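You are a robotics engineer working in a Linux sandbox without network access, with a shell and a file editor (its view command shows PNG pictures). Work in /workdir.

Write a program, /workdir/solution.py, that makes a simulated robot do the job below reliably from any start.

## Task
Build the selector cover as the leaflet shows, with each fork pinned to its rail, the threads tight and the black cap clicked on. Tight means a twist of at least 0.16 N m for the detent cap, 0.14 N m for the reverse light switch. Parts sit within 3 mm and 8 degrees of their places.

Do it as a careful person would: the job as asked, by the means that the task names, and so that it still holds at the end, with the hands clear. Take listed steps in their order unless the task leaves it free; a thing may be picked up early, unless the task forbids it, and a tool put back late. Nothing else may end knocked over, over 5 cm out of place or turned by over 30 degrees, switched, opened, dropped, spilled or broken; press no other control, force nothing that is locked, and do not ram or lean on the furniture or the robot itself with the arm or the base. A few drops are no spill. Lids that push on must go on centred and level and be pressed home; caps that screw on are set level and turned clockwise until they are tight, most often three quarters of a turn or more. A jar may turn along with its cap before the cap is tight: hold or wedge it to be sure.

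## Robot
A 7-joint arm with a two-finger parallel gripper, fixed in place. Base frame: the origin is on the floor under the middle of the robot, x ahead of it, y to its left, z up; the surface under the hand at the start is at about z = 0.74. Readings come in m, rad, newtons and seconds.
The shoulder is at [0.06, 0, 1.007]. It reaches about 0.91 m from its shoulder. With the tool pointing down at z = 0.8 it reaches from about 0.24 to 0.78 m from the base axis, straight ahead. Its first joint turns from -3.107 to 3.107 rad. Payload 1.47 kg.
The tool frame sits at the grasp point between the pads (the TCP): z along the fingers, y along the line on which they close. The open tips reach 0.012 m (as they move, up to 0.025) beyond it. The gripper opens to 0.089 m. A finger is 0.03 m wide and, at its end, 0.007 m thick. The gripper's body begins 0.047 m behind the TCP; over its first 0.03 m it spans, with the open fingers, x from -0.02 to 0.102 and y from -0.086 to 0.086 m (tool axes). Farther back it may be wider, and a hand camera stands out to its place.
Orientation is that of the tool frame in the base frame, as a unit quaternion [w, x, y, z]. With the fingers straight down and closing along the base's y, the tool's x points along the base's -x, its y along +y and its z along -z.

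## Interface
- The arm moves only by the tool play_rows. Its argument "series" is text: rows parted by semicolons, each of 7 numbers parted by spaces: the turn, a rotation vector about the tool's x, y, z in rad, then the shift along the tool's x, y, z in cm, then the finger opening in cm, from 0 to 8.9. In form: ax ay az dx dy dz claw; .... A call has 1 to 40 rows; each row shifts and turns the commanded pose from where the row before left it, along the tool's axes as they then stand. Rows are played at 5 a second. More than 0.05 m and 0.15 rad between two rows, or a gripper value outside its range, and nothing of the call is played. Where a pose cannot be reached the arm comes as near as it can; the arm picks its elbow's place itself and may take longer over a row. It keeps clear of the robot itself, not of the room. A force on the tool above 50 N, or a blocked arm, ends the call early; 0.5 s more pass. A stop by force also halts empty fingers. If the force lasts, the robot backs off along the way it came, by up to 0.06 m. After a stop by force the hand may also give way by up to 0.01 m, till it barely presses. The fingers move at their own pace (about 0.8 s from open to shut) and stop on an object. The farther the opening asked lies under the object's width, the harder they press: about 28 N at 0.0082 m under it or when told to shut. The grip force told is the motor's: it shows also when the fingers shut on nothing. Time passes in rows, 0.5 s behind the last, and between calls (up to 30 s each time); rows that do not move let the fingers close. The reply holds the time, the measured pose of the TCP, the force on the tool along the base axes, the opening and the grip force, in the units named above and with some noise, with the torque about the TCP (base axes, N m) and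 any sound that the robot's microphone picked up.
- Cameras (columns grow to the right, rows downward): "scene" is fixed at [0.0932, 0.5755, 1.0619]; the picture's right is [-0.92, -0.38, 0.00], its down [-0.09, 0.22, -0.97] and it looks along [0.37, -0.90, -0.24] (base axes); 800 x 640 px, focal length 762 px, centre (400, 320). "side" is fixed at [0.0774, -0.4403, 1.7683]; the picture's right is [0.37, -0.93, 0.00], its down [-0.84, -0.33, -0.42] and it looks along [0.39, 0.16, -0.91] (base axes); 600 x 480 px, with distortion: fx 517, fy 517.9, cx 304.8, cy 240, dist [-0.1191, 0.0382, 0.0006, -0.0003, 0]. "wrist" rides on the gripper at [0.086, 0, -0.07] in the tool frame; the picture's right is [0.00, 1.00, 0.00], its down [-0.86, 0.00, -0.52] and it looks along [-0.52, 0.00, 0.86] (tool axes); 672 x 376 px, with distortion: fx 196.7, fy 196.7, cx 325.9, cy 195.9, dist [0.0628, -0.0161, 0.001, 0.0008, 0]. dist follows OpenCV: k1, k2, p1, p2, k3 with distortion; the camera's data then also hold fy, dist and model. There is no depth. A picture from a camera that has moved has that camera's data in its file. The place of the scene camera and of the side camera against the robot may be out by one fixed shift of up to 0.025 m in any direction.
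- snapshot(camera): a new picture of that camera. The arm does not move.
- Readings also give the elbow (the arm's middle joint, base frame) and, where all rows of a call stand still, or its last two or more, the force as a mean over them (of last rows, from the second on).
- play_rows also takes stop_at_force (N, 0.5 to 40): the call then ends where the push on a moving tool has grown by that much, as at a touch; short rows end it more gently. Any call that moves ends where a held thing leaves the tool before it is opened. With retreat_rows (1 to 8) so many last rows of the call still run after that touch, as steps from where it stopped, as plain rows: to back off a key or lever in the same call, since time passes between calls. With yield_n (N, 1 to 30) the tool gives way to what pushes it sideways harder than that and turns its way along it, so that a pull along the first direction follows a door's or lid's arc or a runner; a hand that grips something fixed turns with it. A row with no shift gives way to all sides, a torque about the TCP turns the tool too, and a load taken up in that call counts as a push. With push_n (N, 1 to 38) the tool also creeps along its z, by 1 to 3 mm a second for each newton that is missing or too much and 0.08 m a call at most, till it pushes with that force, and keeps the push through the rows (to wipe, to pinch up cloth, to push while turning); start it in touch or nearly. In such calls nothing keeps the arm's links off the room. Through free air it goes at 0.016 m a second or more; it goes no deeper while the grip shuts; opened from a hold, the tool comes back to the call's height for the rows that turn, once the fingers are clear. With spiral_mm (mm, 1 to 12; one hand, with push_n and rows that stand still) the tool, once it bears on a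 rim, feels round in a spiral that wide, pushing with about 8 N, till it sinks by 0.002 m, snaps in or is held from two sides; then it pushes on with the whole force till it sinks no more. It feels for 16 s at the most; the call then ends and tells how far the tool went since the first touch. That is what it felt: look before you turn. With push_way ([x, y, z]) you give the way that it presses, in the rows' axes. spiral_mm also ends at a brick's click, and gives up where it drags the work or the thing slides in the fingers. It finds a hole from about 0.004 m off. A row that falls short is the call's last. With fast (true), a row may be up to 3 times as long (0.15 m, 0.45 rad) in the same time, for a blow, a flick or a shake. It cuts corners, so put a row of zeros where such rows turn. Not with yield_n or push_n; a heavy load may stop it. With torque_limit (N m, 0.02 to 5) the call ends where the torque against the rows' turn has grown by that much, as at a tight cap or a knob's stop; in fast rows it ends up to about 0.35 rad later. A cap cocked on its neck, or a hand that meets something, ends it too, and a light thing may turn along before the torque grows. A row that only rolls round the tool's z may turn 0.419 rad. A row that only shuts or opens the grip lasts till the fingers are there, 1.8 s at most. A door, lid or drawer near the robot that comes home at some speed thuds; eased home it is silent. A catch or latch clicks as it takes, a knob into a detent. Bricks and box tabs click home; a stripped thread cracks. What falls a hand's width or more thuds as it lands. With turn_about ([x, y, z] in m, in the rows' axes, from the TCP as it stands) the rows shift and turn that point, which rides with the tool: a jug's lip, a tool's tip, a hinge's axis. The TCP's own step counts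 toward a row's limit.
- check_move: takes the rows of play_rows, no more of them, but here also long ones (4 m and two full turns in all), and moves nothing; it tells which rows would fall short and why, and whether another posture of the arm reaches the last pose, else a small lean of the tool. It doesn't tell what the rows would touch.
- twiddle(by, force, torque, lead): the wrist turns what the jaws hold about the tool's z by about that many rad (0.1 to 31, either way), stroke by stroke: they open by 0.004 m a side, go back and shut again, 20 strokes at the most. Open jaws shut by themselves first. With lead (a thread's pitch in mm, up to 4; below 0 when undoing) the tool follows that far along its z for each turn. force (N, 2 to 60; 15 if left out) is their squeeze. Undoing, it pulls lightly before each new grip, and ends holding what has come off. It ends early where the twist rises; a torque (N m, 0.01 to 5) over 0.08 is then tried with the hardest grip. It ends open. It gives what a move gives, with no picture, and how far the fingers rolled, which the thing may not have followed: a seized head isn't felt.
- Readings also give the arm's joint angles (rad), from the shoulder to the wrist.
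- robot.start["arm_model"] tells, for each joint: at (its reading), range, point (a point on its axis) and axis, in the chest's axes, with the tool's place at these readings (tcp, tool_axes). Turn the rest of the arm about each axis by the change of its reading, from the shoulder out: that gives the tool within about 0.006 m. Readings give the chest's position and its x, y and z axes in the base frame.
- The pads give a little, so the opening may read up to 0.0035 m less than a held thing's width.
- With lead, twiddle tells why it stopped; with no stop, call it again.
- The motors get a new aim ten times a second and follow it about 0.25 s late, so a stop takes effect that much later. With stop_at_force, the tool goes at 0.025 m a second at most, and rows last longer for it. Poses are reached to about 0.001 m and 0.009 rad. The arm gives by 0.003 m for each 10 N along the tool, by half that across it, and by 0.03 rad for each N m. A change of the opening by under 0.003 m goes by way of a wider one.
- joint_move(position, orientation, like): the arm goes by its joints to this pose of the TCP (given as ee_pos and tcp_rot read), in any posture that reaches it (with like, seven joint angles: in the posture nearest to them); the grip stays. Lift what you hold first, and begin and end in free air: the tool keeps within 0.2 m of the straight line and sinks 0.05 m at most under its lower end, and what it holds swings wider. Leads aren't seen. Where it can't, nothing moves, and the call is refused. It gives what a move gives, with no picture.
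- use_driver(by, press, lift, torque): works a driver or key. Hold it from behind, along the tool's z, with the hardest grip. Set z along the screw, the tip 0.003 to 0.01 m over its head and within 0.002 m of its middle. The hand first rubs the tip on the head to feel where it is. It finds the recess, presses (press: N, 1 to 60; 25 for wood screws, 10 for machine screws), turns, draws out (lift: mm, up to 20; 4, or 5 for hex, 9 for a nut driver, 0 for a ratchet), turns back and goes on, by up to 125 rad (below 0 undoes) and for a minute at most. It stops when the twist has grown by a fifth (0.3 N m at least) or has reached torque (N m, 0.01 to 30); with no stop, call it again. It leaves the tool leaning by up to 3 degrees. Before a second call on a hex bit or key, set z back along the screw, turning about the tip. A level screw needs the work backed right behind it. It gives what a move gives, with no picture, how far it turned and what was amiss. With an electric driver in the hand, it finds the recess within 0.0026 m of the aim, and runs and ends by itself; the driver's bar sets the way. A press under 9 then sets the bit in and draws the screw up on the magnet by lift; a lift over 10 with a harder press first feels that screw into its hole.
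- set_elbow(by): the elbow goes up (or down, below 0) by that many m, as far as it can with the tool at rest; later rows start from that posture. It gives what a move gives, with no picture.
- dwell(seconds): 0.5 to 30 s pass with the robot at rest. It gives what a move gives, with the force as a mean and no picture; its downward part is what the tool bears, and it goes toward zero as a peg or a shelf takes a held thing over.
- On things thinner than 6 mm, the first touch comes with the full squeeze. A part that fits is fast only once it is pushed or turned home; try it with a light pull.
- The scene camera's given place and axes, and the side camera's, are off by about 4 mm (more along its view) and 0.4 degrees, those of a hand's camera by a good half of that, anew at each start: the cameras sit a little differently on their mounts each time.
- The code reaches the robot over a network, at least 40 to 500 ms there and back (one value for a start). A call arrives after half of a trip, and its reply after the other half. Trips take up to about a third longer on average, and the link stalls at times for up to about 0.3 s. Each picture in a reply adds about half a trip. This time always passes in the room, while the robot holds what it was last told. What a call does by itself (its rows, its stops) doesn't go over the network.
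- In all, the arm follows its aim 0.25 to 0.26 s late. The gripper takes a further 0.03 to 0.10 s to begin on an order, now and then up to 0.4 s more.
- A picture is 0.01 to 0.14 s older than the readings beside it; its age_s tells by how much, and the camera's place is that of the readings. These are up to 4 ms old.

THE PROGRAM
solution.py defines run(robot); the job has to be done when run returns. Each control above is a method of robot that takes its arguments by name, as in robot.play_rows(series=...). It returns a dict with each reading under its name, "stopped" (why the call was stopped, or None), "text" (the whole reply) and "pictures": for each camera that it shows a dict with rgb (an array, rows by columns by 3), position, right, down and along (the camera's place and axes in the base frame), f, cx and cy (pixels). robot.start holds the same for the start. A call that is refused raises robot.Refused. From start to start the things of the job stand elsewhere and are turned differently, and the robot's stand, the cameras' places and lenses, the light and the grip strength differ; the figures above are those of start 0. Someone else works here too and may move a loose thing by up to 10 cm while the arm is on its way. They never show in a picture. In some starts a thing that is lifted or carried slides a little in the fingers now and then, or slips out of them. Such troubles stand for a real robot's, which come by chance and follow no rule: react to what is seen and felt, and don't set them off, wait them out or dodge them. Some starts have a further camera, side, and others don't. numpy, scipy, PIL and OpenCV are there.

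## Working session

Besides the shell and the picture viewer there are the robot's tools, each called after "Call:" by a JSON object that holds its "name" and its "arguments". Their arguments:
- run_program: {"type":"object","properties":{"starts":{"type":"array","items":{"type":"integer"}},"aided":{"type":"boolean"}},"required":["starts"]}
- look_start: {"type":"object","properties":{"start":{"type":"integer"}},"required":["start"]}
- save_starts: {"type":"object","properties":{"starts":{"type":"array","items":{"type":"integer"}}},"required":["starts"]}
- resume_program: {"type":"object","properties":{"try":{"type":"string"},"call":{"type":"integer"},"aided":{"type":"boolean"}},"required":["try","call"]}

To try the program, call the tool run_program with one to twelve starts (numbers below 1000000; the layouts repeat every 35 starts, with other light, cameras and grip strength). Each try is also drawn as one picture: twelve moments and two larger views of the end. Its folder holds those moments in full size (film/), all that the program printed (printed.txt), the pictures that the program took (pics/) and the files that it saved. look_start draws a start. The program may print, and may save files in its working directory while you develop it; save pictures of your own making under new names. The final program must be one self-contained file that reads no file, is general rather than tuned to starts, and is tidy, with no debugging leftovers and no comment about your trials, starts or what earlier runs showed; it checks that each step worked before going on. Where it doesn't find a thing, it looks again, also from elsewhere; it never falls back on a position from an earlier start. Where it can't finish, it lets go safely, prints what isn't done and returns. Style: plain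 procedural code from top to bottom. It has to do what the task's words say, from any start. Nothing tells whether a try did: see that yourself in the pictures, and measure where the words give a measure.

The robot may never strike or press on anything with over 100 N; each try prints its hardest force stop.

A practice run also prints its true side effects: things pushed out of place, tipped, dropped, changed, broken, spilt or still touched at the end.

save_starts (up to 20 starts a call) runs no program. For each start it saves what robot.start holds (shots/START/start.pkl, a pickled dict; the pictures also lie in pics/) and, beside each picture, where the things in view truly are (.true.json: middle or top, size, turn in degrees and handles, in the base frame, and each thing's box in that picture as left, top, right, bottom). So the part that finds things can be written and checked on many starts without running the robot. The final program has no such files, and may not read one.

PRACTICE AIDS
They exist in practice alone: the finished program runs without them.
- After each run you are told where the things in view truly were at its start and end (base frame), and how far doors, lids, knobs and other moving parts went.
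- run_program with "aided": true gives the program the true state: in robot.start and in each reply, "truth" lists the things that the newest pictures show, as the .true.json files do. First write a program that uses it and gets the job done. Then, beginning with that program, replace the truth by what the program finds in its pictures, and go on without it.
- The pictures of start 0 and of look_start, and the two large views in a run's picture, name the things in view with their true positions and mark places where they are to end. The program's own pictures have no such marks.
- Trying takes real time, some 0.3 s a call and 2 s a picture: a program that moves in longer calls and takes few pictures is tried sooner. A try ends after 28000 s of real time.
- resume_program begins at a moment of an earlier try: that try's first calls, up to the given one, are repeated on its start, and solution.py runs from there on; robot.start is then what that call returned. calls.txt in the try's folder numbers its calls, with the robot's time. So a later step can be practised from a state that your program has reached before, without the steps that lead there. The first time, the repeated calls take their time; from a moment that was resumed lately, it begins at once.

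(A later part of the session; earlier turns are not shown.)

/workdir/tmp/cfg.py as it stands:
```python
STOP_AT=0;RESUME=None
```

```bash
cd /workdir && ls && wc -l src/*.py && cat dev/b.sh dev/build.sh
```

```text
__pycache__
dev
pics
runs
shots
solution.py
src
start0
tmp
tools_montage.py
tools_truth.py
    85 src/a_maths.py
   112 src/b_solids.py
   117 src/c_shapes.py
   151 src/d_fitting.py
   400 src/e_finding.py
   147 src/f_arm.py
    86 src/g_moving.py
   216 src/h_looking.py
   159 src/i_planning.py
   220 src/j_handling.py
   327 src/k_building.py
  2020 total
#!/bin/bash
# usage: b.sh [STOP_AT] [RUN_DIR_PREFIX STEP]  -> solution.py with the dev wrapper; prints the call to resume from
cd /workdir; R=None
if [ -n "$2" ]; then d=$(ls -d runs/$2* | tail -1); R="'/workdir/$d/state$3.gz'"; echo $d; grep "=== STEP $3 " $d/log.txt; fi
echo "STOP_AT=${1:-99};RESUME=$R" > tmp/cfg.py
bash dev/build.sh tmp/cfg.py dev/w.py
#!/bin/bash
# usage: build.sh [extra files]  -> solution.py
cd /workdir; cat src/*.py "$@" > solution.py; python -m py_compile solution.py && echo built $(wc -l < solution.py) lines
```

```bash
cd /workdir && cat src/a_maths.py src/b_solids.py src/c_shapes.py
```

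```text
"""Builds the selector cover.

The hand camera surveys the bench and shape models are fitted to the edges in its pictures.
Each part is then picked, measured in the hand, fitted by touch and checked.
Shapes are given in millimetres; everything else is in metres, radians and newtons.
"""
from functools import cache
from itertools import islice
from types import SimpleNamespace as Record

import cv2
import numpy as np
from scipy import sparse
from scipy.spatial import ConvexHull
from scipy.spatial.transform import Rotation

MM = 0.001
DEG = np.pi / 180
X, Y, Z = np.eye(3)
TABLE = 0.74


class Setback(Exception):
    """A step did not go as planned."""


# ---------------------------------------------------------------- poses

def unit(v):
    v = np.asarray(v, float)
    return v / (np.linalg.norm(v, axis=-1, keepdims=True) + 1e-12)


def wrap(angle):
    return (angle + np.pi) % (2 * np.pi) - np.pi


def turn(vector):
    return Rotation.from_rotvec(vector).as_matrix()


def turn_of(matrix):
    return Rotation.from_matrix(matrix).as_rotvec()


def pose(place=(0, 0, 0), axes=np.eye(3)):
    place, axes = np.asarray(place, float), np.asarray(axes, float)
    T = np.zeros(np.broadcast_shapes(place.shape[:-1], axes.shape[:-2]) + (4, 4))
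    T[..., :3, :3], T[..., :3, 3], T[..., 3, 3] = axes, place, 1
    return T


def axes_from(z, x):
    z = unit(z)
    x = unit(x - z * np.sum(z * x, -1, keepdims=True))
    return np.stack(np.broadcast_arrays(x, np.cross(z, x), z), -1)


def inverse(T):
    return np.linalg.inv(T)


def apply(T, points):
    return np.asarray(points) @ T[:3, :3].T + T[:3, 3]


def shifted(T, by):
    return pose(by) @ T


def turned(T, vector, about):
    R = turn(vector)
    return pose(about - R @ about, R) @ T


def heading(angle):
    return np.stack([np.cos(angle), np.sin(angle), np.zeros_like(angle)], -1)


def bearing(v):
    return np.arctan2(v[..., 1], v[..., 0])


def gap_between(A, B):
    return np.linalg.norm(A[:3, 3] - B[:3, 3]), np.linalg.norm(turn_of(A[:3, :3].T @ B[:3, :3]))


# ---------------------------------------------------------------- solids

def circle(radius, sides=24):
    return radius * 2 / (1 + np.cos(np.pi / sides)) * heading(np.arange(sides) * 2 * np.pi / sides)[:, :2]


def solid(corners, paint):
    return Record(corners=np.asarray(corners, float) * MM, paint=paint, hole=False)


def prism(outline, low, high, paint):
    return solid([(x, y, z) for x, y in outline for z in (low, high)], paint)


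def box(xs, ys, zs, paint):
    return prism([(x, y) for x in xs for y in ys], *zs, paint)


def lathe(profile, paint, at=(0, 0), along=2):
    """A round piece along the x, y or z axis (0, 1, 2), from pairs of radius and height."""
    return solid([np.insert(p + at, along, height) for radius, height in profile for p in circle(radius)], paint)


def rod(radius, ends, paint, at=(0, 0), along=2):
    return lathe([(radius, end) for end in ends], paint, at, along)


def hexagon(radius, ends, paint, at=(0, 0), phase=0):
    return prism(radius * heading(np.arange(phase, 360, 60) * DEG)[:, :2] + at, *ends, paint)


def bore(radius, ends, at=(0, 0), along=2):
    """A hole: it shows as its rims only."""
    piece = rod(radius, ends, 'hole', at, along)
    piece.hole = True
    return piece


def depth_in(shape, points):
    """How far each point lies inside each solid of a shape (below 0: outside)."""
    return -np.maximum.reduceat(points @ shape.planes[:, :3].T + shape.planes[:, 3], shape.firsts, axis=-1)


def edges_of(hull, spacing):
    """Samples along a hull's edges: place, stretch, and the normals of the two faces."""
    rows = []
    for face, (triangle, others) in enumerate(zip(hull.simplices, hull.neighbors)):
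        for k, other in enumerate(others):
            n1, n2 = hull.equations[[face, other], :3]
            if other > face and n1 @ n2 < 0.9999:
                a, b = hull.points[np.delete(triangle, k)]
                count = max(1, round(np.linalg.norm(b - a) / spacing))
                rows += [(a + (b - a) * (i + 0.5) / count, (b - a) / count, n1, n2) for i in range(count)]
    return np.array(rows)


def skin_of(hull, spacing):
    """Samples over a hull's faces: place and normal."""
    a, b, c = hull.points[hull.simplices].transpose(1, 0, 2)
    areas = np.cumsum(np.linalg.norm(np.cross(b - a, c - a), axis=1) / 2)
    count = int(areas[-1] / spacing ** 2) + 4
    face = np.searchsorted(areas, (np.arange(count) + 0.5) / count * areas[-1])
    u, v = (np.outer([0.7548777, 0.5698403], np.arange(count) + 1) % 1)[..., None]
    u, v = np.where(u + v > 1, (1 - u, 1 - v), (u, v))
    return np.stack([a[face] + u * (b - a)[face] + v * (c - a)[face], hull.equations[face, :3]], 1)


def shape_of(pieces, spacing=2.0):
    """Joins convex pieces and samples the edges and faces that stay on the outside."""
    solids = [p for p in pieces if not p.hole]
    hulls = [ConvexHull(p.corners) for p in solids]
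    planes = [np.unique(h.equations.round(7), axis=0) for h in hulls]
    shape = Record(solids=solids, planes=np.vstack(planes).astype(np.float32),
                   firsts=np.cumsum([0] + [len(p) for p in planes[:-1]]),
                   corners=np.vstack([p.corners for p in solids]))
    edges, skins, paints = [], [], []
    for piece, hull in zip(solids, hulls):
        rows = edges_of(hull, spacing * MM)
        across = np.cross(unit(rows[:, 1]), rows[:, 2])
        probes = rows[:, None, 0] + 0.15 * MM * (heading(np.arange(7.5, 360, 15) * DEG)[:, :2] @ np.stack([rows[:, 2], across], 1))
        filled = np.array([(depth_in(shape, p).max(1) > 0).mean() for p in probes])
        smooth = np.sum(rows[:, 2] * rows[:, 3], 1) > 0.95
        edges.append(rows[np.where(smooth, filled < 0.6, (abs(filled - 0.5) > 0.06) & (filled < 0.95))])
        skin = skin_of(hull, 1.3 * spacing * MM)
        skins.append(skin[depth_in(shape, skin[:, 0] + 0.3 * MM * skin[:, 1]).max(1) < 0])
        paints += [piece.paint] * len(skins[-1])
    for piece in pieces:
        if piece.hole:
            hull = ConvexHull(piece.corners)
            rows = edges_of(hull, spacing * MM)
            rows = rows[np.sum(rows[:, 2] * rows[:, 3], 1) < 0.95]
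            axis = unit(piece.corners[-1] - piece.corners[len(piece.corners) // 2 - 1])
            outward = axis * np.sign((rows[:, 0] - piece.corners.mean(0)) @ axis)[:, None]
            rows[:, 2], rows[:, 3] = outward, np.zeros(3)
            edges.append(rows[depth_in(shape, rows[:, 0] + 0.5 * MM * outward).max(1) < 0])
    shape.edges, shape.skin, shape.paints = np.vstack(edges), np.vstack(skins), np.array(paints)
    shape.smooth = np.sum(shape.edges[:, 2] * shape.edges[:, 3], 1) > 0.95
    shape.middle = (shape.corners.min(0) + shape.corners.max(0)) / 2
    shape.radius = np.linalg.norm(shape.corners - shape.middle, axis=1).max()
    return shape


def hidden_by(shape, points, eye):
    """Which points the shape hides from the eye (all in the shape's frame)."""
    above = np.float32(points) @ shape.planes[:, :3].T + (shape.planes[:, 3] + np.float32(0.2 * MM))
    rate = np.float32(unit(eye - points)) @ shape.planes[:, :3].T + np.float32(1e-9)
    crossing = -above / rate
    enter = np.maximum.reduceat(np.where(rate < 0, crossing, 0), shape.firsts, axis=1)
    leave = np.minimum.reduceat(np.where(rate > 0, crossing, 1), shape.firsts, axis=1)
    return (np.maximum(enter, 0) < leave).any(1)


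# ---------------------------------------------------------------- the hand

def tip_reach(opening):
    """How far the finger tips stand out beyond the TCP."""
    return (np.sqrt(55 ** 2 - (opening / MM / 2 - 8.9) ** 2) - 29.85) * MM


def hand_pieces(opening):
    """The pads and ribs of the fingers, their links, the gripper's body and the camera."""
    inner, tip = opening / MM / 2, tip_reach(opening) / MM
    pad = [(x, y, z) for x, z in ((-12, 0), (12, 0), (-15, -3), (15, -3), (-15, -45), (15, -45)) for y in (0, 7)]
    rib = [(x, y, z) for x in (-9, 9) for y in (0, 13) for z in (-10, -45)]
    link = [(x, y, z) for x in (-16, 16) for y, z in ((0, -42), (16, -40), (36, -60), (36, -72), (0, -72))]
    fingers = [solid((np.array(part) + [0, inner, tip]) * [1, side, 1], 'hand') for part in (pad, rib, link) for side in (-1, 1)]
    body = [(x * side, y, z) for x, z in ((27, -47), (40, -77), (40, -160)) for side in (-1, 1) for y in (-55, 55)]
    return fingers + [solid(body, 'hand'), box((68, 102), (-22, 22), (-95, -52), 'hand')]


# ---------------------------------------------------------------- the parts

def cover_pieces():
    """Origin under the middle of the base; the rails run along y and go in from -y."""
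    half = [(52, -67.7), (103.8, -58.7), (109.7, -51.5), (109.7, 6), (106, 14), (55.8, 67.8)]
    pieces = [box((-115, 115), (-75, 75), (0, 11.3), 'blue'),
              prism([(s * x, y) for x, y in half for s in (-1, 1)], 11.3, 18.3, 'grey'),
              rod(12.7, (18.3, 29.8), 'grey', (-90, -38)), bore(7.3, (17, 29.8), (-90, -38)),
              rod(10, (18.3, 25.7), 'grey', (90, -38)), rod(4.7, (25.7, 35), 'grey', (90, -38))]
    for s in (-1, 1):
        x = 34 * s
        pieces += [box((x - 15.3, x + 15.3), (-33.3, 11.3), (18.3, 27.3), 'blue'),
                   box((27.8 * s, 47.7 * s), (-61.8, -44.2), (18.3, 53.7), 'grey'),
                   box((20.3 * s, 27.8 * s), (-58.5, -47.5), (18.3, 34.5), 'grey'),
                   box((x - 15, x + 15), (36, 64.2), (18.3, 53.8), 'grey'),
                   rod(10, (53.8, 62), 'grey', (x, 50)), bore(7, (50, 62), (x, 50)),
                   bore(6.2, (-61.8, -44.2), (x, 40), 1), bore(6.2, (36, 64.2), (x, 40), 1),
                   hexagon(5.2, (18.3, 21.6), 'grey', (91.7 * s, 2.1), 30)]
        for t in (-1, 1):
            pieces += [box((x + 12.85 * t, x + 15.3 * t), (-33.3, 11.3), (27.3, 31), 'blue'),
                       box((x - 12.85, x + 12.85), (-11 + 19.85 * t, -11 + 22.3 * t), (27.3, 31), 'blue'),
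                       box((20.3 * s, 27.8 * s), (-53 + 5.5 * t, -53 + 8.8 * t), (18.3, 53.7), 'grey')]
    return pieces


def fork_pieces(radius, paint):
    """Origin under the middle of the hub; the prongs stand at its +y end."""
    centre, radii = 26 + radius, (radius - 5.8, radius - 0.2)
    arc = np.linspace(np.pi, 2 * np.pi, 13)
    bow = [solid([(r * np.cos(a), y, centre + r * np.sin(a)) for r in radii for a in ends for y in (12.2, 17.8)], paint)
           for ends in zip(arc, arc[1:])]
    tips = [box(s * np.array(radii), (12.2, 17.8), (centre, centre + 8.8), paint) for s in (-1, 1)]
    return [box((-12, 12), (-19, 19), (0, 24), paint), box((-7.5, 7.5), (12.2, 17.8), (24, 28), paint),
            bore(6.1, (-19, 19), (0, 12), 1), bore(2.4, (0, 24), (0, -10)), *bow, *tips]


def rail_pieces():
    """Origin on the axis where the head ends; the shaft runs along +y, the pin hole along z."""
    return [rod(6, (0, 108.5), 'steel', along=1), rod(5, (108.5, 115.5), 'steel', along=1),
            lathe([(6, 115.5), (6, 127), (3.2, 130)], 'steel', along=1), bore(2.5, (-5.7, 5.7), (0, 41)),
            box((-9.8, 9.8), (-7.8, 0), (-8.7, 8.7), 'black'), box((-6, 6), (-17, -7.8), (-8.7, 8.7), 'black'),
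            box((-9.8, 9.8), (-24.8, -17), (-8.7, 8.7), 'black')]


def round_pieces():
    """The turned parts by name; each stands on its origin, with its axis along z."""
    return {
        'pin': [lathe([(0.8, 0), (2.3, 4.4), (2.3, 23.5)], 'steel'), rod(6.3, (23.5, 35), 'red')],
        'plunger': [lathe([(1.1, 0), (5.9, 4.9), (5.9, 28)], 'steel'), rod(2.9, (28, 38), 'steel')],
        'spring': [rod(5.2, (0.5, 15.5), 'navy')],
        'cap': [rod(14.3, (0, 18.5), 'gold'), rod(13.9, (18.5, 38), 'gold'), bore(11.3, (0, 18))],
        'breather': [rod(9.8, (0, 14.5), 'black'), bore(5.7, (0, 10))],
        'interlock': [lathe([(5, 9.8), (7, 11), (7, 43), (5, 44.2)], 'gold'),
                      lathe([(3, 0), (5, 2), (5, 9.8)], 'gold'), lathe([(5, 44.2), (5, 52), (3, 54)], 'gold')],
        'switch': [rod(5.5, (0, 10.3), 'steel'), hexagon(13.8, (10.3, 22), 'steel'), rod(9.8, (22, 32.7), 'green'),
                   box((-4.5, -3.5), (-3, 3), (32.7, 40), 'gold'), box((3.5, 4.5), (-3, 3), (32.7, 40), 'gold')]}


def block(middle, half, heights):
    return box(*[(m - h, m + h) for m, h in zip(middle, half)], heights, 'grey')


def socket(middle, outer, inner, top):
    wall = (outer - inner) / 2
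    return [block(middle + s * (inner + wall) * way, half, (10, top))
            for s in (-1, 1) for way, half in ((X[:2], (wall, outer)), (Y[:2], (inner, wall)))]


def cradle(middle, way, top):
    return [block(middle + s * 8.2 * way[:2], 2.7 - 0.7 * way[:2], (10, top)) for s in (-1, 1)]


def board_pieces(s):
    """A parts board with its holders; `s` is 1 for the left board and -1 for the right one."""
    pieces = [block((0, 0), (119.5, 114.2), (0, 10)), rod(8.8, (10, 17.3), 'grey', (-20 * s, 70)),
              rod(2.3, (10, 16), 'grey', (-35 * s, -15)),
              *socket((25 * s, -15), 11.3, 6.5, 22), *socket((85 * s, -15), 7.9, 2.9, 26),
              *cradle((-90 * s, 45), X, 18), *cradle((-90 * s, -30), X, 18)]
    if s > 0:
        return pieces + cradle((9, -80), Y, 21) + cradle((51, -80), Y, 21)
    return pieces + socket((-70, -80), 11.3, 6.5, 21)


def leaflet_pieces():
    """Origin under the middle of the card's lower edge; it leans back toward +y."""
    steps = np.linspace((0, 4), (147, 264), 23)
    card = [solid([(x, y + t, z) for x in (-210, 210) for y, z in ends for t in (0, 2)], 'grey') for ends in zip(steps, steps[1:])]
    return card + [box((-209, 209), (2, 162), (0, 3), 'grey')]


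def all_shapes():
    shapes = {name: shape_of(pieces, 1.5) for name, pieces in round_pieces().items()}
    shapes.update({'big fork': shape_of(fork_pieces(28, 'gold')), 'small fork': shape_of(fork_pieces(22, 'grey')),
                   'rail': shape_of(rail_pieces()), 'cover': shape_of(cover_pieces(), 3),
                   'left board': shape_of(board_pieces(1), 4), 'right board': shape_of(board_pieces(-1), 4),
                   'leaflet': shape_of(leaflet_pieces(), 8)})
    return shapes
```

```bash
cd /workdir && cat src/d_fitting.py src/f_arm.py src/g_moving.py
```

```text
# ---------------------------------------------------------------- fitting shapes to pictures

CAMERA = pose([0.0856, 0, -0.0704], axes_from([-0.5171, 0, 0.8559], Y))


def view_of(picture, opening, mount=np.eye(4)):
    """A hand camera picture with its lens, its stated pose and the pixels that the hand leaves free."""
    right, along = np.array(picture['right']), np.array(picture['along'])
    view = Record(rgb=np.ascontiguousarray(picture['rgb']), dist=picture.get('dist', np.zeros(5)),
                  stated=pose(picture['position'], axes_from(along, right)), opening=opening,
                  focal=np.array([picture['f'], picture.get('fy', picture['f'])]),
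                  centre=np.array([picture['cx'], picture['cy']]))
    view.tool = view.stated @ inverse(CAMERA)
    view.free = np.ones(view.rgb.shape[:2], np.uint8)
    for piece in hand_pieces(opening)[:-1]:
        draw(view, view.free, apply(inverse(CAMERA @ mount), piece.corners), 0)
    return view


def draw(view, canvas, corners, value):
    """Fills the outline of a convex piece whose corners are given in the camera's frame."""
    if len(corners) < 20:
        corners = np.linspace(corners[:, None], corners[None], 9).reshape(-1, 3)
    ahead = corners[corners[:, 2] > 0.015]
    if len(ahead):
        cv2.fillConvexPoly(canvas, cv2.convexHull(project(view, ahead).round().astype(np.int32)), value)


def project(view, points):
    """Pixels of points that are given in the camera's frame."""
    k1, k2, p1, p2 = view.dist[:4]
    depth = np.maximum(points[..., 2], 0.005)
    x, y = points[..., 0] / depth, points[..., 1] / depth
    r2 = np.minimum(x * x + y * y, 4.0)
    gain = 1 + r2 * (k1 + k2 * r2) + 2 * (p1 * y + p2 * x) * (r2 < 4)
    return np.stack([x * gain + p2 * r2, y * gain + p1 * r2], -1) * view.focal + view.centre


def eye_of(cell, view):
    return view.stated @ cell.mount


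def pixels_of(cell, view, points):
    return project(view, apply(inverse(eye_of(cell, view)), points))


def sample(image, pixels, smooth=True):
    """Values of an image at any array of pixels; zero outside of it."""
    flat = np.float32(pixels).reshape(-1, 2)
    grid = np.resize(flat, (len(flat) // 512 + 1, 512, 2))
    values = cv2.remap(image, grid, None, cv2.INTER_LINEAR if smooth else cv2.INTER_NEAREST)
    return values.reshape((-1,) + image.shape[2:])[:len(flat)].reshape(pixels.shape[:-1] + image.shape[2:])


def in_sight(cell, view, points, things):
    """Which points are in the picture, with neither the hand nor one of the things in front."""
    clear = sample(view.free, pixels_of(cell, view, points), False) > 0
    eye = eye_of(cell, view)[:3, 3]
    ways, lengths = unit(points - eye), np.linalg.norm(points - eye, axis=1)
    for thing in things:
        offset = middle_of(thing) - eye
        along = np.minimum(ways @ offset, lengths)
        near = clear & (offset @ offset - 2 * along * (ways @ offset) + along ** 2 < thing.shape.radius ** 2)
        if near.any():
            back = inverse(thing.pose)
            clear[near] = ~hidden_by(thing.shape, apply(back, points[near]), apply(back, eye))
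    return clear


def facing_edges(shape, eye):
    """Edge samples that are turned toward an eye given in the shape's frame."""
    front = np.einsum('ik,ijk->ij', eye - shape.edges[:, 0], shape.edges[:, 2:]) > 0
    return np.flatnonzero(np.where(shape.smooth, front[:, 0] != front[:, 1], front.any(1)))


def seen_edges(cell, view, thing, others):
    index = facing_edges(thing.shape, apply(inverse(thing.pose), eye_of(cell, view)[:3, 3]))
    return index[in_sight(cell, view, apply(thing.pose, thing.shape.edges[index, 0]), [thing, *others])]


def match_edges(cell, view, thing, index, reach):
    """Searches across each edge sample for the nearest step in colour, up to `reach` pixels."""
    eye = eye_of(cell, view)
    points = apply(thing.pose, thing.shape.edges[index, 0])
    stretch = thing.shape.edges[index, 1] @ thing.pose[:3, :3].T
    across = unit(np.cross(points - eye[:3, 3], stretch))
    here, aside, ahead = pixels_of(cell, view, np.stack([points, points + across * 1e-4, points + stretch]))
    normal = unit((ahead - here)[:, ::-1] * [1, -1])
    scale = np.sum((aside - here) * normal, 1) / 1e-4
    steps = np.arange(-reach - 1, reach + 1.1, 0.5)
    line = here[:, None] + steps[:, None] * normal[:, None]
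    beside = 0.7 * unit(ahead - here)[:, None]
    colours = sum(np.float32(sample(view.rgb, line + k * beside)) for k in (-1, 0, 1)) / 3
    slope = np.linalg.norm(colours[:, 2:] - colours[:, :-2], axis=2) / np.sqrt(colours[:, 1:-1].mean(2) + 20)
    before, peak, after = slope[:, :-2], slope[:, 1:-1], slope[:, 2:]
    merit = ((peak >= before) & (peak > after)) * np.sqrt(peak) * np.exp(-(steps[2:-2] / reach) ** 2)
    best = (np.arange(len(index)), merit.argmax(1))
    fine = 0.25 * (after[best] - before[best]) / np.maximum(2 * peak[best] - before[best] - after[best], 1e-6)
    strength = np.where(merit[best] > 0, peak[best] ** 2 / (peak[best] ** 2 + 1), 0)
    return Record(points=points, across=across * scale[:, None], eye=eye, strength=strength,
                  off=steps[2:-2][best[1]] + np.clip(fine, -0.25, 0.25),
                  length=np.minimum(np.linalg.norm(ahead - here, axis=1), 3))


def nudged(T, step, about):
    return shifted(turned(T, step[3:], about), step[:3])


def fit(cell, views, thing, play, others=(), reaches=(5, 3, 2, 1.5), mount_play=None):
    """Moves a thing until its edges lie on those in the views; returns the share that does, as a sharp camera would show it.

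    `play` is the 6 x 6 covariance of its pose (shift, then turn about its middle, in base axes).
    With `mount_play` the camera's seat on the hand is corrected along with it.
    """
    size = 6 if mount_play is None else 12
    prior = np.zeros((size, size))
    prior[:6, :6] = np.linalg.inv(play)
    if mount_play is not None:
        prior[6:, 6:] = np.linalg.inv(mount_play)
    moved, support = np.zeros(size), 0.0
    for stage, reach in enumerate(reaches):
        if stage % 2 == 0:
            seen = [(view, seen_edges(cell, view, thing, others)) for view in views]
        found = [match_edges(cell, view, thing, index, reach) for view, index in seen if len(index)]
        if not found:
            return 0.0
        middle = apply(thing.pose, thing.shape.middle)
        J = np.vstack([np.hstack([m.across, np.cross(m.points - middle, m.across), -m.across @ m.eye[:3, :3],
                                  np.cross(m.across, m.points - m.eye[:3, 3]) @ m.eye[:3, :3]])[:, :size] for m in found])
        off, strength, length = (np.concatenate([getattr(m, k) for m in found]) for k in ('off', 'strength', 'length'))
        step = np.zeros(size)
        for width in np.array([0.7, 0.45, 0.3, 0.3]) * reach:
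            weight = 0.2 * strength * length / (1 + ((off - J @ step) / width) ** 2) ** 2
            information = prior + J.T @ (J * weight[:, None])
            step = np.linalg.solve(information, J.T @ (weight * off) - prior @ moved)
        moved += step
        thing.pose = nudged(thing.pose, step[:6], middle)
        if mount_play is not None:
            cell.mount = cell.mount @ pose(step[6:9], turn(step[9:]))
        support = np.sum(length * strength * np.exp(-(off - J @ step) ** 2)) / length.sum() / cell.clarity
        thing.doubt, thing.outline = np.linalg.inv(information)[:6, :6], length.sum()
    return support


def spread(shift, tilt=0.0, yaw=None, lift=None):
    """Covariance of a pose from its likely errors in millimetres and degrees."""
    errors = [shift * MM, shift * MM, (shift if lift is None else lift) * MM,
              tilt * DEG, tilt * DEG, (tilt if yaw is None else yaw) * DEG]
    return np.diag(np.square(errors) + 1e-12)


# ---------------------------------------------------------------- the arm

SHOULDER = np.array([0.06, 0, 1.007])
DOWN = np.diag([1.0, -1, -1])
WIDE = 0.089


def tool_of(reply):
    w, x, y, z = reply['tcp_rot']
    return pose(reply['ee_pos'], Rotation.from_quat([x, y, z, w]).as_matrix())


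def stance_of(T):
    """A tool pose as the arm sees it: azimuth, radius, height, lean (two numbers) and spin."""
    offset = T[..., :3, 3] - SHOULDER
    azimuth = bearing(offset)
    R = turn(-azimuth[..., None] * Z) @ T[..., :3, :3]
    hinge = np.cross(-Z, R[..., 2])
    lean = unit(hinge) * np.arctan2(np.linalg.norm(hinge, axis=-1), -R[..., 2, 2])[..., None]
    spin = bearing((turn(-lean) @ R)[..., 0])
    return np.stack([azimuth, np.hypot(offset[..., 0], offset[..., 1]), T[..., 2, 3], lean[..., 0], lean[..., 1], spin], -1)


def pose_at(stance):
    azimuth, radius, height, side, pitch, spin = np.moveaxis(np.asarray(stance, float), -1, 0)[..., None]
    place = SHOULDER * [1, 1, 0] + radius * heading(azimuth[..., 0]) + height * Z
    return pose(place, turn(azimuth * Z) @ turn(side * X + pitch * Y) @ turn(spin * Z) @ DOWN)


def chain(model, joints):
    """Tool poses, joint places and joint axes for rows of joint angles."""
    T = pose(np.tile(SHOULDER * Z, (len(joints), 1)))
    places, axes = [], []
    for angles, at, point, axis in zip(joints.T, model['at'], np.array(model['point']), unit(model['axis'])):
        places.append(T[:, :3, :3] @ point + T[:, :3, 3])
        axes.append(T[:, :3, :3] @ axis)
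        R = turn((angles - at)[:, None] * axis)
        T = T @ pose(point - R @ point, R)
    tool = pose(model['tcp'], axes_from(model['tool_axes'][2], np.array(model['tool_axes'][0])))
    return T @ tool, np.stack(places, 1), np.stack(axes, 1)


def postures(model, targets):
    """Elbow-up joint angles for tool poses, the joints' places, and the room left to the arm's limits (rad)."""
    stance = stance_of(targets)
    joints = np.tile([0, 0.3, 0, 1.7, 0, 1.0, 0], (len(targets), 1))
    joints[:, 0], joints[:, 6] = stance[:, 0], -stance[:, 5]
    for _ in range(14):
        tools, places, axes = chain(model, joints)
        miss = np.hstack([targets[:, :3, 3] - tools[:, :3, 3],
                          0.25 * turn_of(targets[:, :3, :3] @ tools[:, :3, :3].transpose(0, 2, 1))])
        J = np.concatenate([np.cross(axes, tools[:, None, :3, 3] - places), 0.25 * axes], 2)
        step = (J @ np.linalg.solve(J.transpose(0, 2, 1) @ J + 1e-5 * np.eye(6), miss[..., None]))[..., 0]
        joints += step / np.maximum(1, abs(step).max(1, keepdims=True) / 0.25)
    joints[:, 6] = wrap(joints[:, 6])
    low, high = np.array(model['range']).T
    room = np.minimum(np.minimum(joints - low, high - joints).min(1) - 0.1, joints[:, 3] - 0.55)
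    return joints, places, np.where(np.linalg.norm(miss, axis=1) < 0.001, room, -1)


def unwound(stance, last_joint):
    """The stance with its spin counted the way that the arm's last joint gets there."""
    return stance + np.eye(6)[5] * 2 * np.pi * np.round((-last_joint - stance[5]) / (2 * np.pi))


def spaced(pose_of, step, twist=0.14):
    """Poses along a path (a function of 0 to 1) that are close enough to be rows."""
    count = 1
    while True:
        poses = [pose_of(f) for f in np.linspace(0, 1, count + 1)]
        excess = (np.array([gap_between(a, b) for a, b in zip(poses, poses[1:])]) / [step, twist]).max()
        if excess <= 1:
            return poses[1:]
        count = max(count + 1, int(count * excess))


def line(A, B, step=0.02):
    swing = turn_of(B[:3, :3] @ A[:3, :3].T)
    return spaced(lambda f: pose(A[:3, 3] + f * (B[:3, 3] - A[:3, 3]), turn(f * swing) @ A[:3, :3]), step)


def rows_of(start, poses, opening):
    steps = [inverse(a) @ b for a, b in zip([start] + poses, poses)]
    return '; '.join(' '.join('%.6f' % v for v in (*turn_of(D[:3, :3]), *D[:3, 3] * 100, opening * 100)) for D in steps)


def note(cell, reply, aim=None):
    """Keeps a reply; without an aim, the tool's measured pose is the one that rows go on from."""
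    cell.reply, cell.tool = reply, tool_of(reply)
    cell.aim, cell.in_step = (cell.tool, False) if aim is None else (aim, cell.in_step)
    cell.clicks += any(word in line for line in reply['text'].splitlines() if 'heard' in line for word in ('snap', 'click'))
    if cell.held and 'left the tool' in reply['text']:
        raise Setback(f'the {cell.held.name} slipped out of the fingers')


def play(cell, poses, **options):
    """Plays tool poses; returns why they were cut short, or None."""
    for first in range(0, len(poses), 40):
        batch = poses[first:first + 40]
        reply = cell.robot.play_rows(series=rows_of(cell.aim, batch, cell.claw), **options)
        stop = reply['stopped'] or ('out of reach' if 'out of reach' in reply['text'] else None)
        note(cell, reply, None if stop or 'push_n' in options or 'yield_n' in options else batch[-1])
        if stop:
            return stop
    return None


def move(cell, poses, **options):
    stop = play(cell, poses, **options)
    if stop:
        raise Setback(f'a move was cut short: {stop}')


def set_claw(cell, opening):
    cell.claw = float(np.clip(opening, 0, WIDE))
    play(cell, [cell.aim] * 2)


def straighten(cell):
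    """In free air, after a touch or a drift of the elbow: gives the arm a known aim and, bit by bit, its usual posture."""
    aim, joints = cell.tool, np.array(cell.reply['joint angles'])
    usual = postures(cell.model, aim[None])[0][0]
    usual[6] += 2 * np.pi * round((joints[6] - usual[6]) / (2 * np.pi))
    drift = abs(usual - joints).max()
    if cell.in_step and drift < 0.35:
        return
    for like in np.linspace(joints, usual, 2 + int(drift / 0.25))[1:]:
        try:
            reply = cell.robot.joint_move(position=aim[:3, 3].tolist(), like=like.tolist(),
                                          orientation=np.roll(Rotation.from_matrix(aim[:3, :3]).as_quat(), 1).tolist())
        except cell.robot.Refused:
            return
        cell.in_step = True
        note(cell, reply, None if reply['stopped'] else aim)
        if reply['stopped']:
            raise Setback(f'a move was cut short: {reply["stopped"]}')


def settle(cell, T):
    """Takes up what is left between the tool and a pose that it was sent to."""
    for _ in range(3):
        miss, swing = T[:3, 3] - cell.tool[:3, 3], turn_of(T[:3, :3] @ cell.tool[:3, :3].T)
        if np.linalg.norm(miss * [1, 1, 0.5]) < 0.0005 and np.linalg.norm(swing) < 0.3 * DEG:
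            return
        move(cell, line(cell.aim, nudged(cell.aim, 0.8 * np.concatenate([miss, swing]), cell.aim[:3, 3])))


# ---------------------------------------------------------------- moving clear of things

@cache
def hand_points(opening_mm):
    """Points over the fingers, over their links, and over the body with the camera."""
    pieces = hand_pieces(opening_mm * MM)
    shapes = shape_of(pieces[:4], 3.5), shape_of(pieces[4:6], 6), shape_of(pieces[6:], 9)
    return [np.vstack([shape.corners, shape.edges[:, 0], shape.skin[:, 0]]) for shape in shapes]


def chart_of(cell, parts):
    """Height maps of the fixtures and the given parts, widened by 1, 3 and 8 mm."""
    fine = widened(np.maximum(cell.clutter, heights_of(cell.boards + cell.large + parts)), 1)
    near = widened(fine, 2)
    return Record(fine=fine, near=near, wide=widened(widened(near, 2), 3))


def rise(heights, poses, points):
    """How far each pose has to rise for points that ride on it to clear a height map."""
    needs = np.zeros(len(poses))
    for first in range(0, len(poses), 200):
        chunk = np.float32(poses[first:first + 200])
        places = np.float32(points) @ chunk[:, :3, :3].transpose(0, 2, 1) + chunk[:, None, :3, 3]
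        needs[first:first + 200] = (height_at(heights, places) - places[..., 2]).max(1)
    return needs


def arm_room(cell, chart, poses):
    """The room that each pose leaves to the joints' limits; below 0 where the arm cannot take it or would hit something."""
    _, places, room = postures(cell.model, poses)
    ends = places[:, 3], places[:, 5], places[:, 6], poses[:, :3, 3] - 0.12 * poses[:, :3, 2]
    middles = np.concatenate([np.linspace(a, b, count, axis=1) for a, b, count in zip(ends, ends[1:], (12, 5, 3))], 1)
    around = np.vstack([0.055 * heading(np.arange(8) * np.pi / 4) - 0.025 * Z, -0.055 * Z])
    points = middles[:, :, None] + around
    return np.where((points[..., 2] > height_at(chart.wide, points)).all((1, 2)), room, -1)


def headroom(cell, chart, poses):
    """How far each pose has to rise for the hand and its load to travel, also over parts that are not known."""
    if not hasattr(chart, 'travel'):
        chart.travel = np.maximum(cv2.dilate(chart.wide, np.ones((13, 13))) + 10, 60)
    openings = {round(cell.reply['grip_width'] / MM), round(cell.claw / MM)}
    points = [group[::3] for opening in openings for group in hand_points(opening)]
    if cell.held:
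        points.append(apply(cell.held.in_hand, cell.held.shape.edges[::5, 0]))
    return rise(chart.travel, poses, np.vstack(points))


def aloft(cell, chart, T):
    return shifted(T, max(0, headroom(cell, chart, T[None])[0]) * Z)


def route(cell, chart, goal):
    """Poses from the aim to a goal: in toward the robot if need be, around it and out again, each leg as low as is clear."""
    start = unwound(stance_of(aloft(cell, chart, cell.aim)), cell.reply['joint angles'][6])
    end = unwound(stance_of(goal), postures(cell.model, goal[None])[0][0, 6])
    ways = []
    for radius in (None, 0.68, 0.6, 0.48, 0.36):
        stops = np.array([start, end] if radius is None else [start, start, end, end])
        stops[1:-1, 1] = np.minimum(stops[1:-1, 1], radius or 0)
        legs = [np.linspace(a, b, 2 + int(np.max(abs(b - a) * [32, 50, 50, 8, 8, 6]))) for a, b in zip(stops, stops[1:])]
        for leg in legs:
            leg[:, 2] += max(0, headroom(cell, chart, pose_at(leg)).max() - 0.002)
        room = arm_room(cell, chart, pose_at(np.vstack(legs)))
        if room.min() > min(-0.08, max(room[0], -0.5) - 0.01):
            corners = np.vstack([leg[[0, -1]] for leg in legs])
            lift = corners[:, 2].max() - stops[:, 2].max()
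            ways.append((3 * lift + abs(np.diff(stops[:, 1])).sum(), corners))
            if lift < 0.04:
                break
    if not ways:
        raise Setback('there is no clear way for the arm')
    corners = min(ways, key=lambda way: way[0])[1]
    legs = [spaced(lambda f: pose_at(a + f * (b - a)), 0.045) for a, b in zip(corners, corners[1:]) if abs(b - a).max() > 1e-4]
    return line(cell.aim, pose_at(corners[0]), 0.03) + sum(legs, []) + line(pose_at(corners[-1]), goal, 0.03)


def travel(cell, chart, T):
    """Takes the tool to a pose, or as low over it as it can travel."""
    cell.target = T
    if not cell.in_step:
        move(cell, line(cell.aim, aloft(cell, chart, cell.aim), 0.02))
    straighten(cell)
    move(cell, route(cell, chart, aloft(cell, chart, T)))
```

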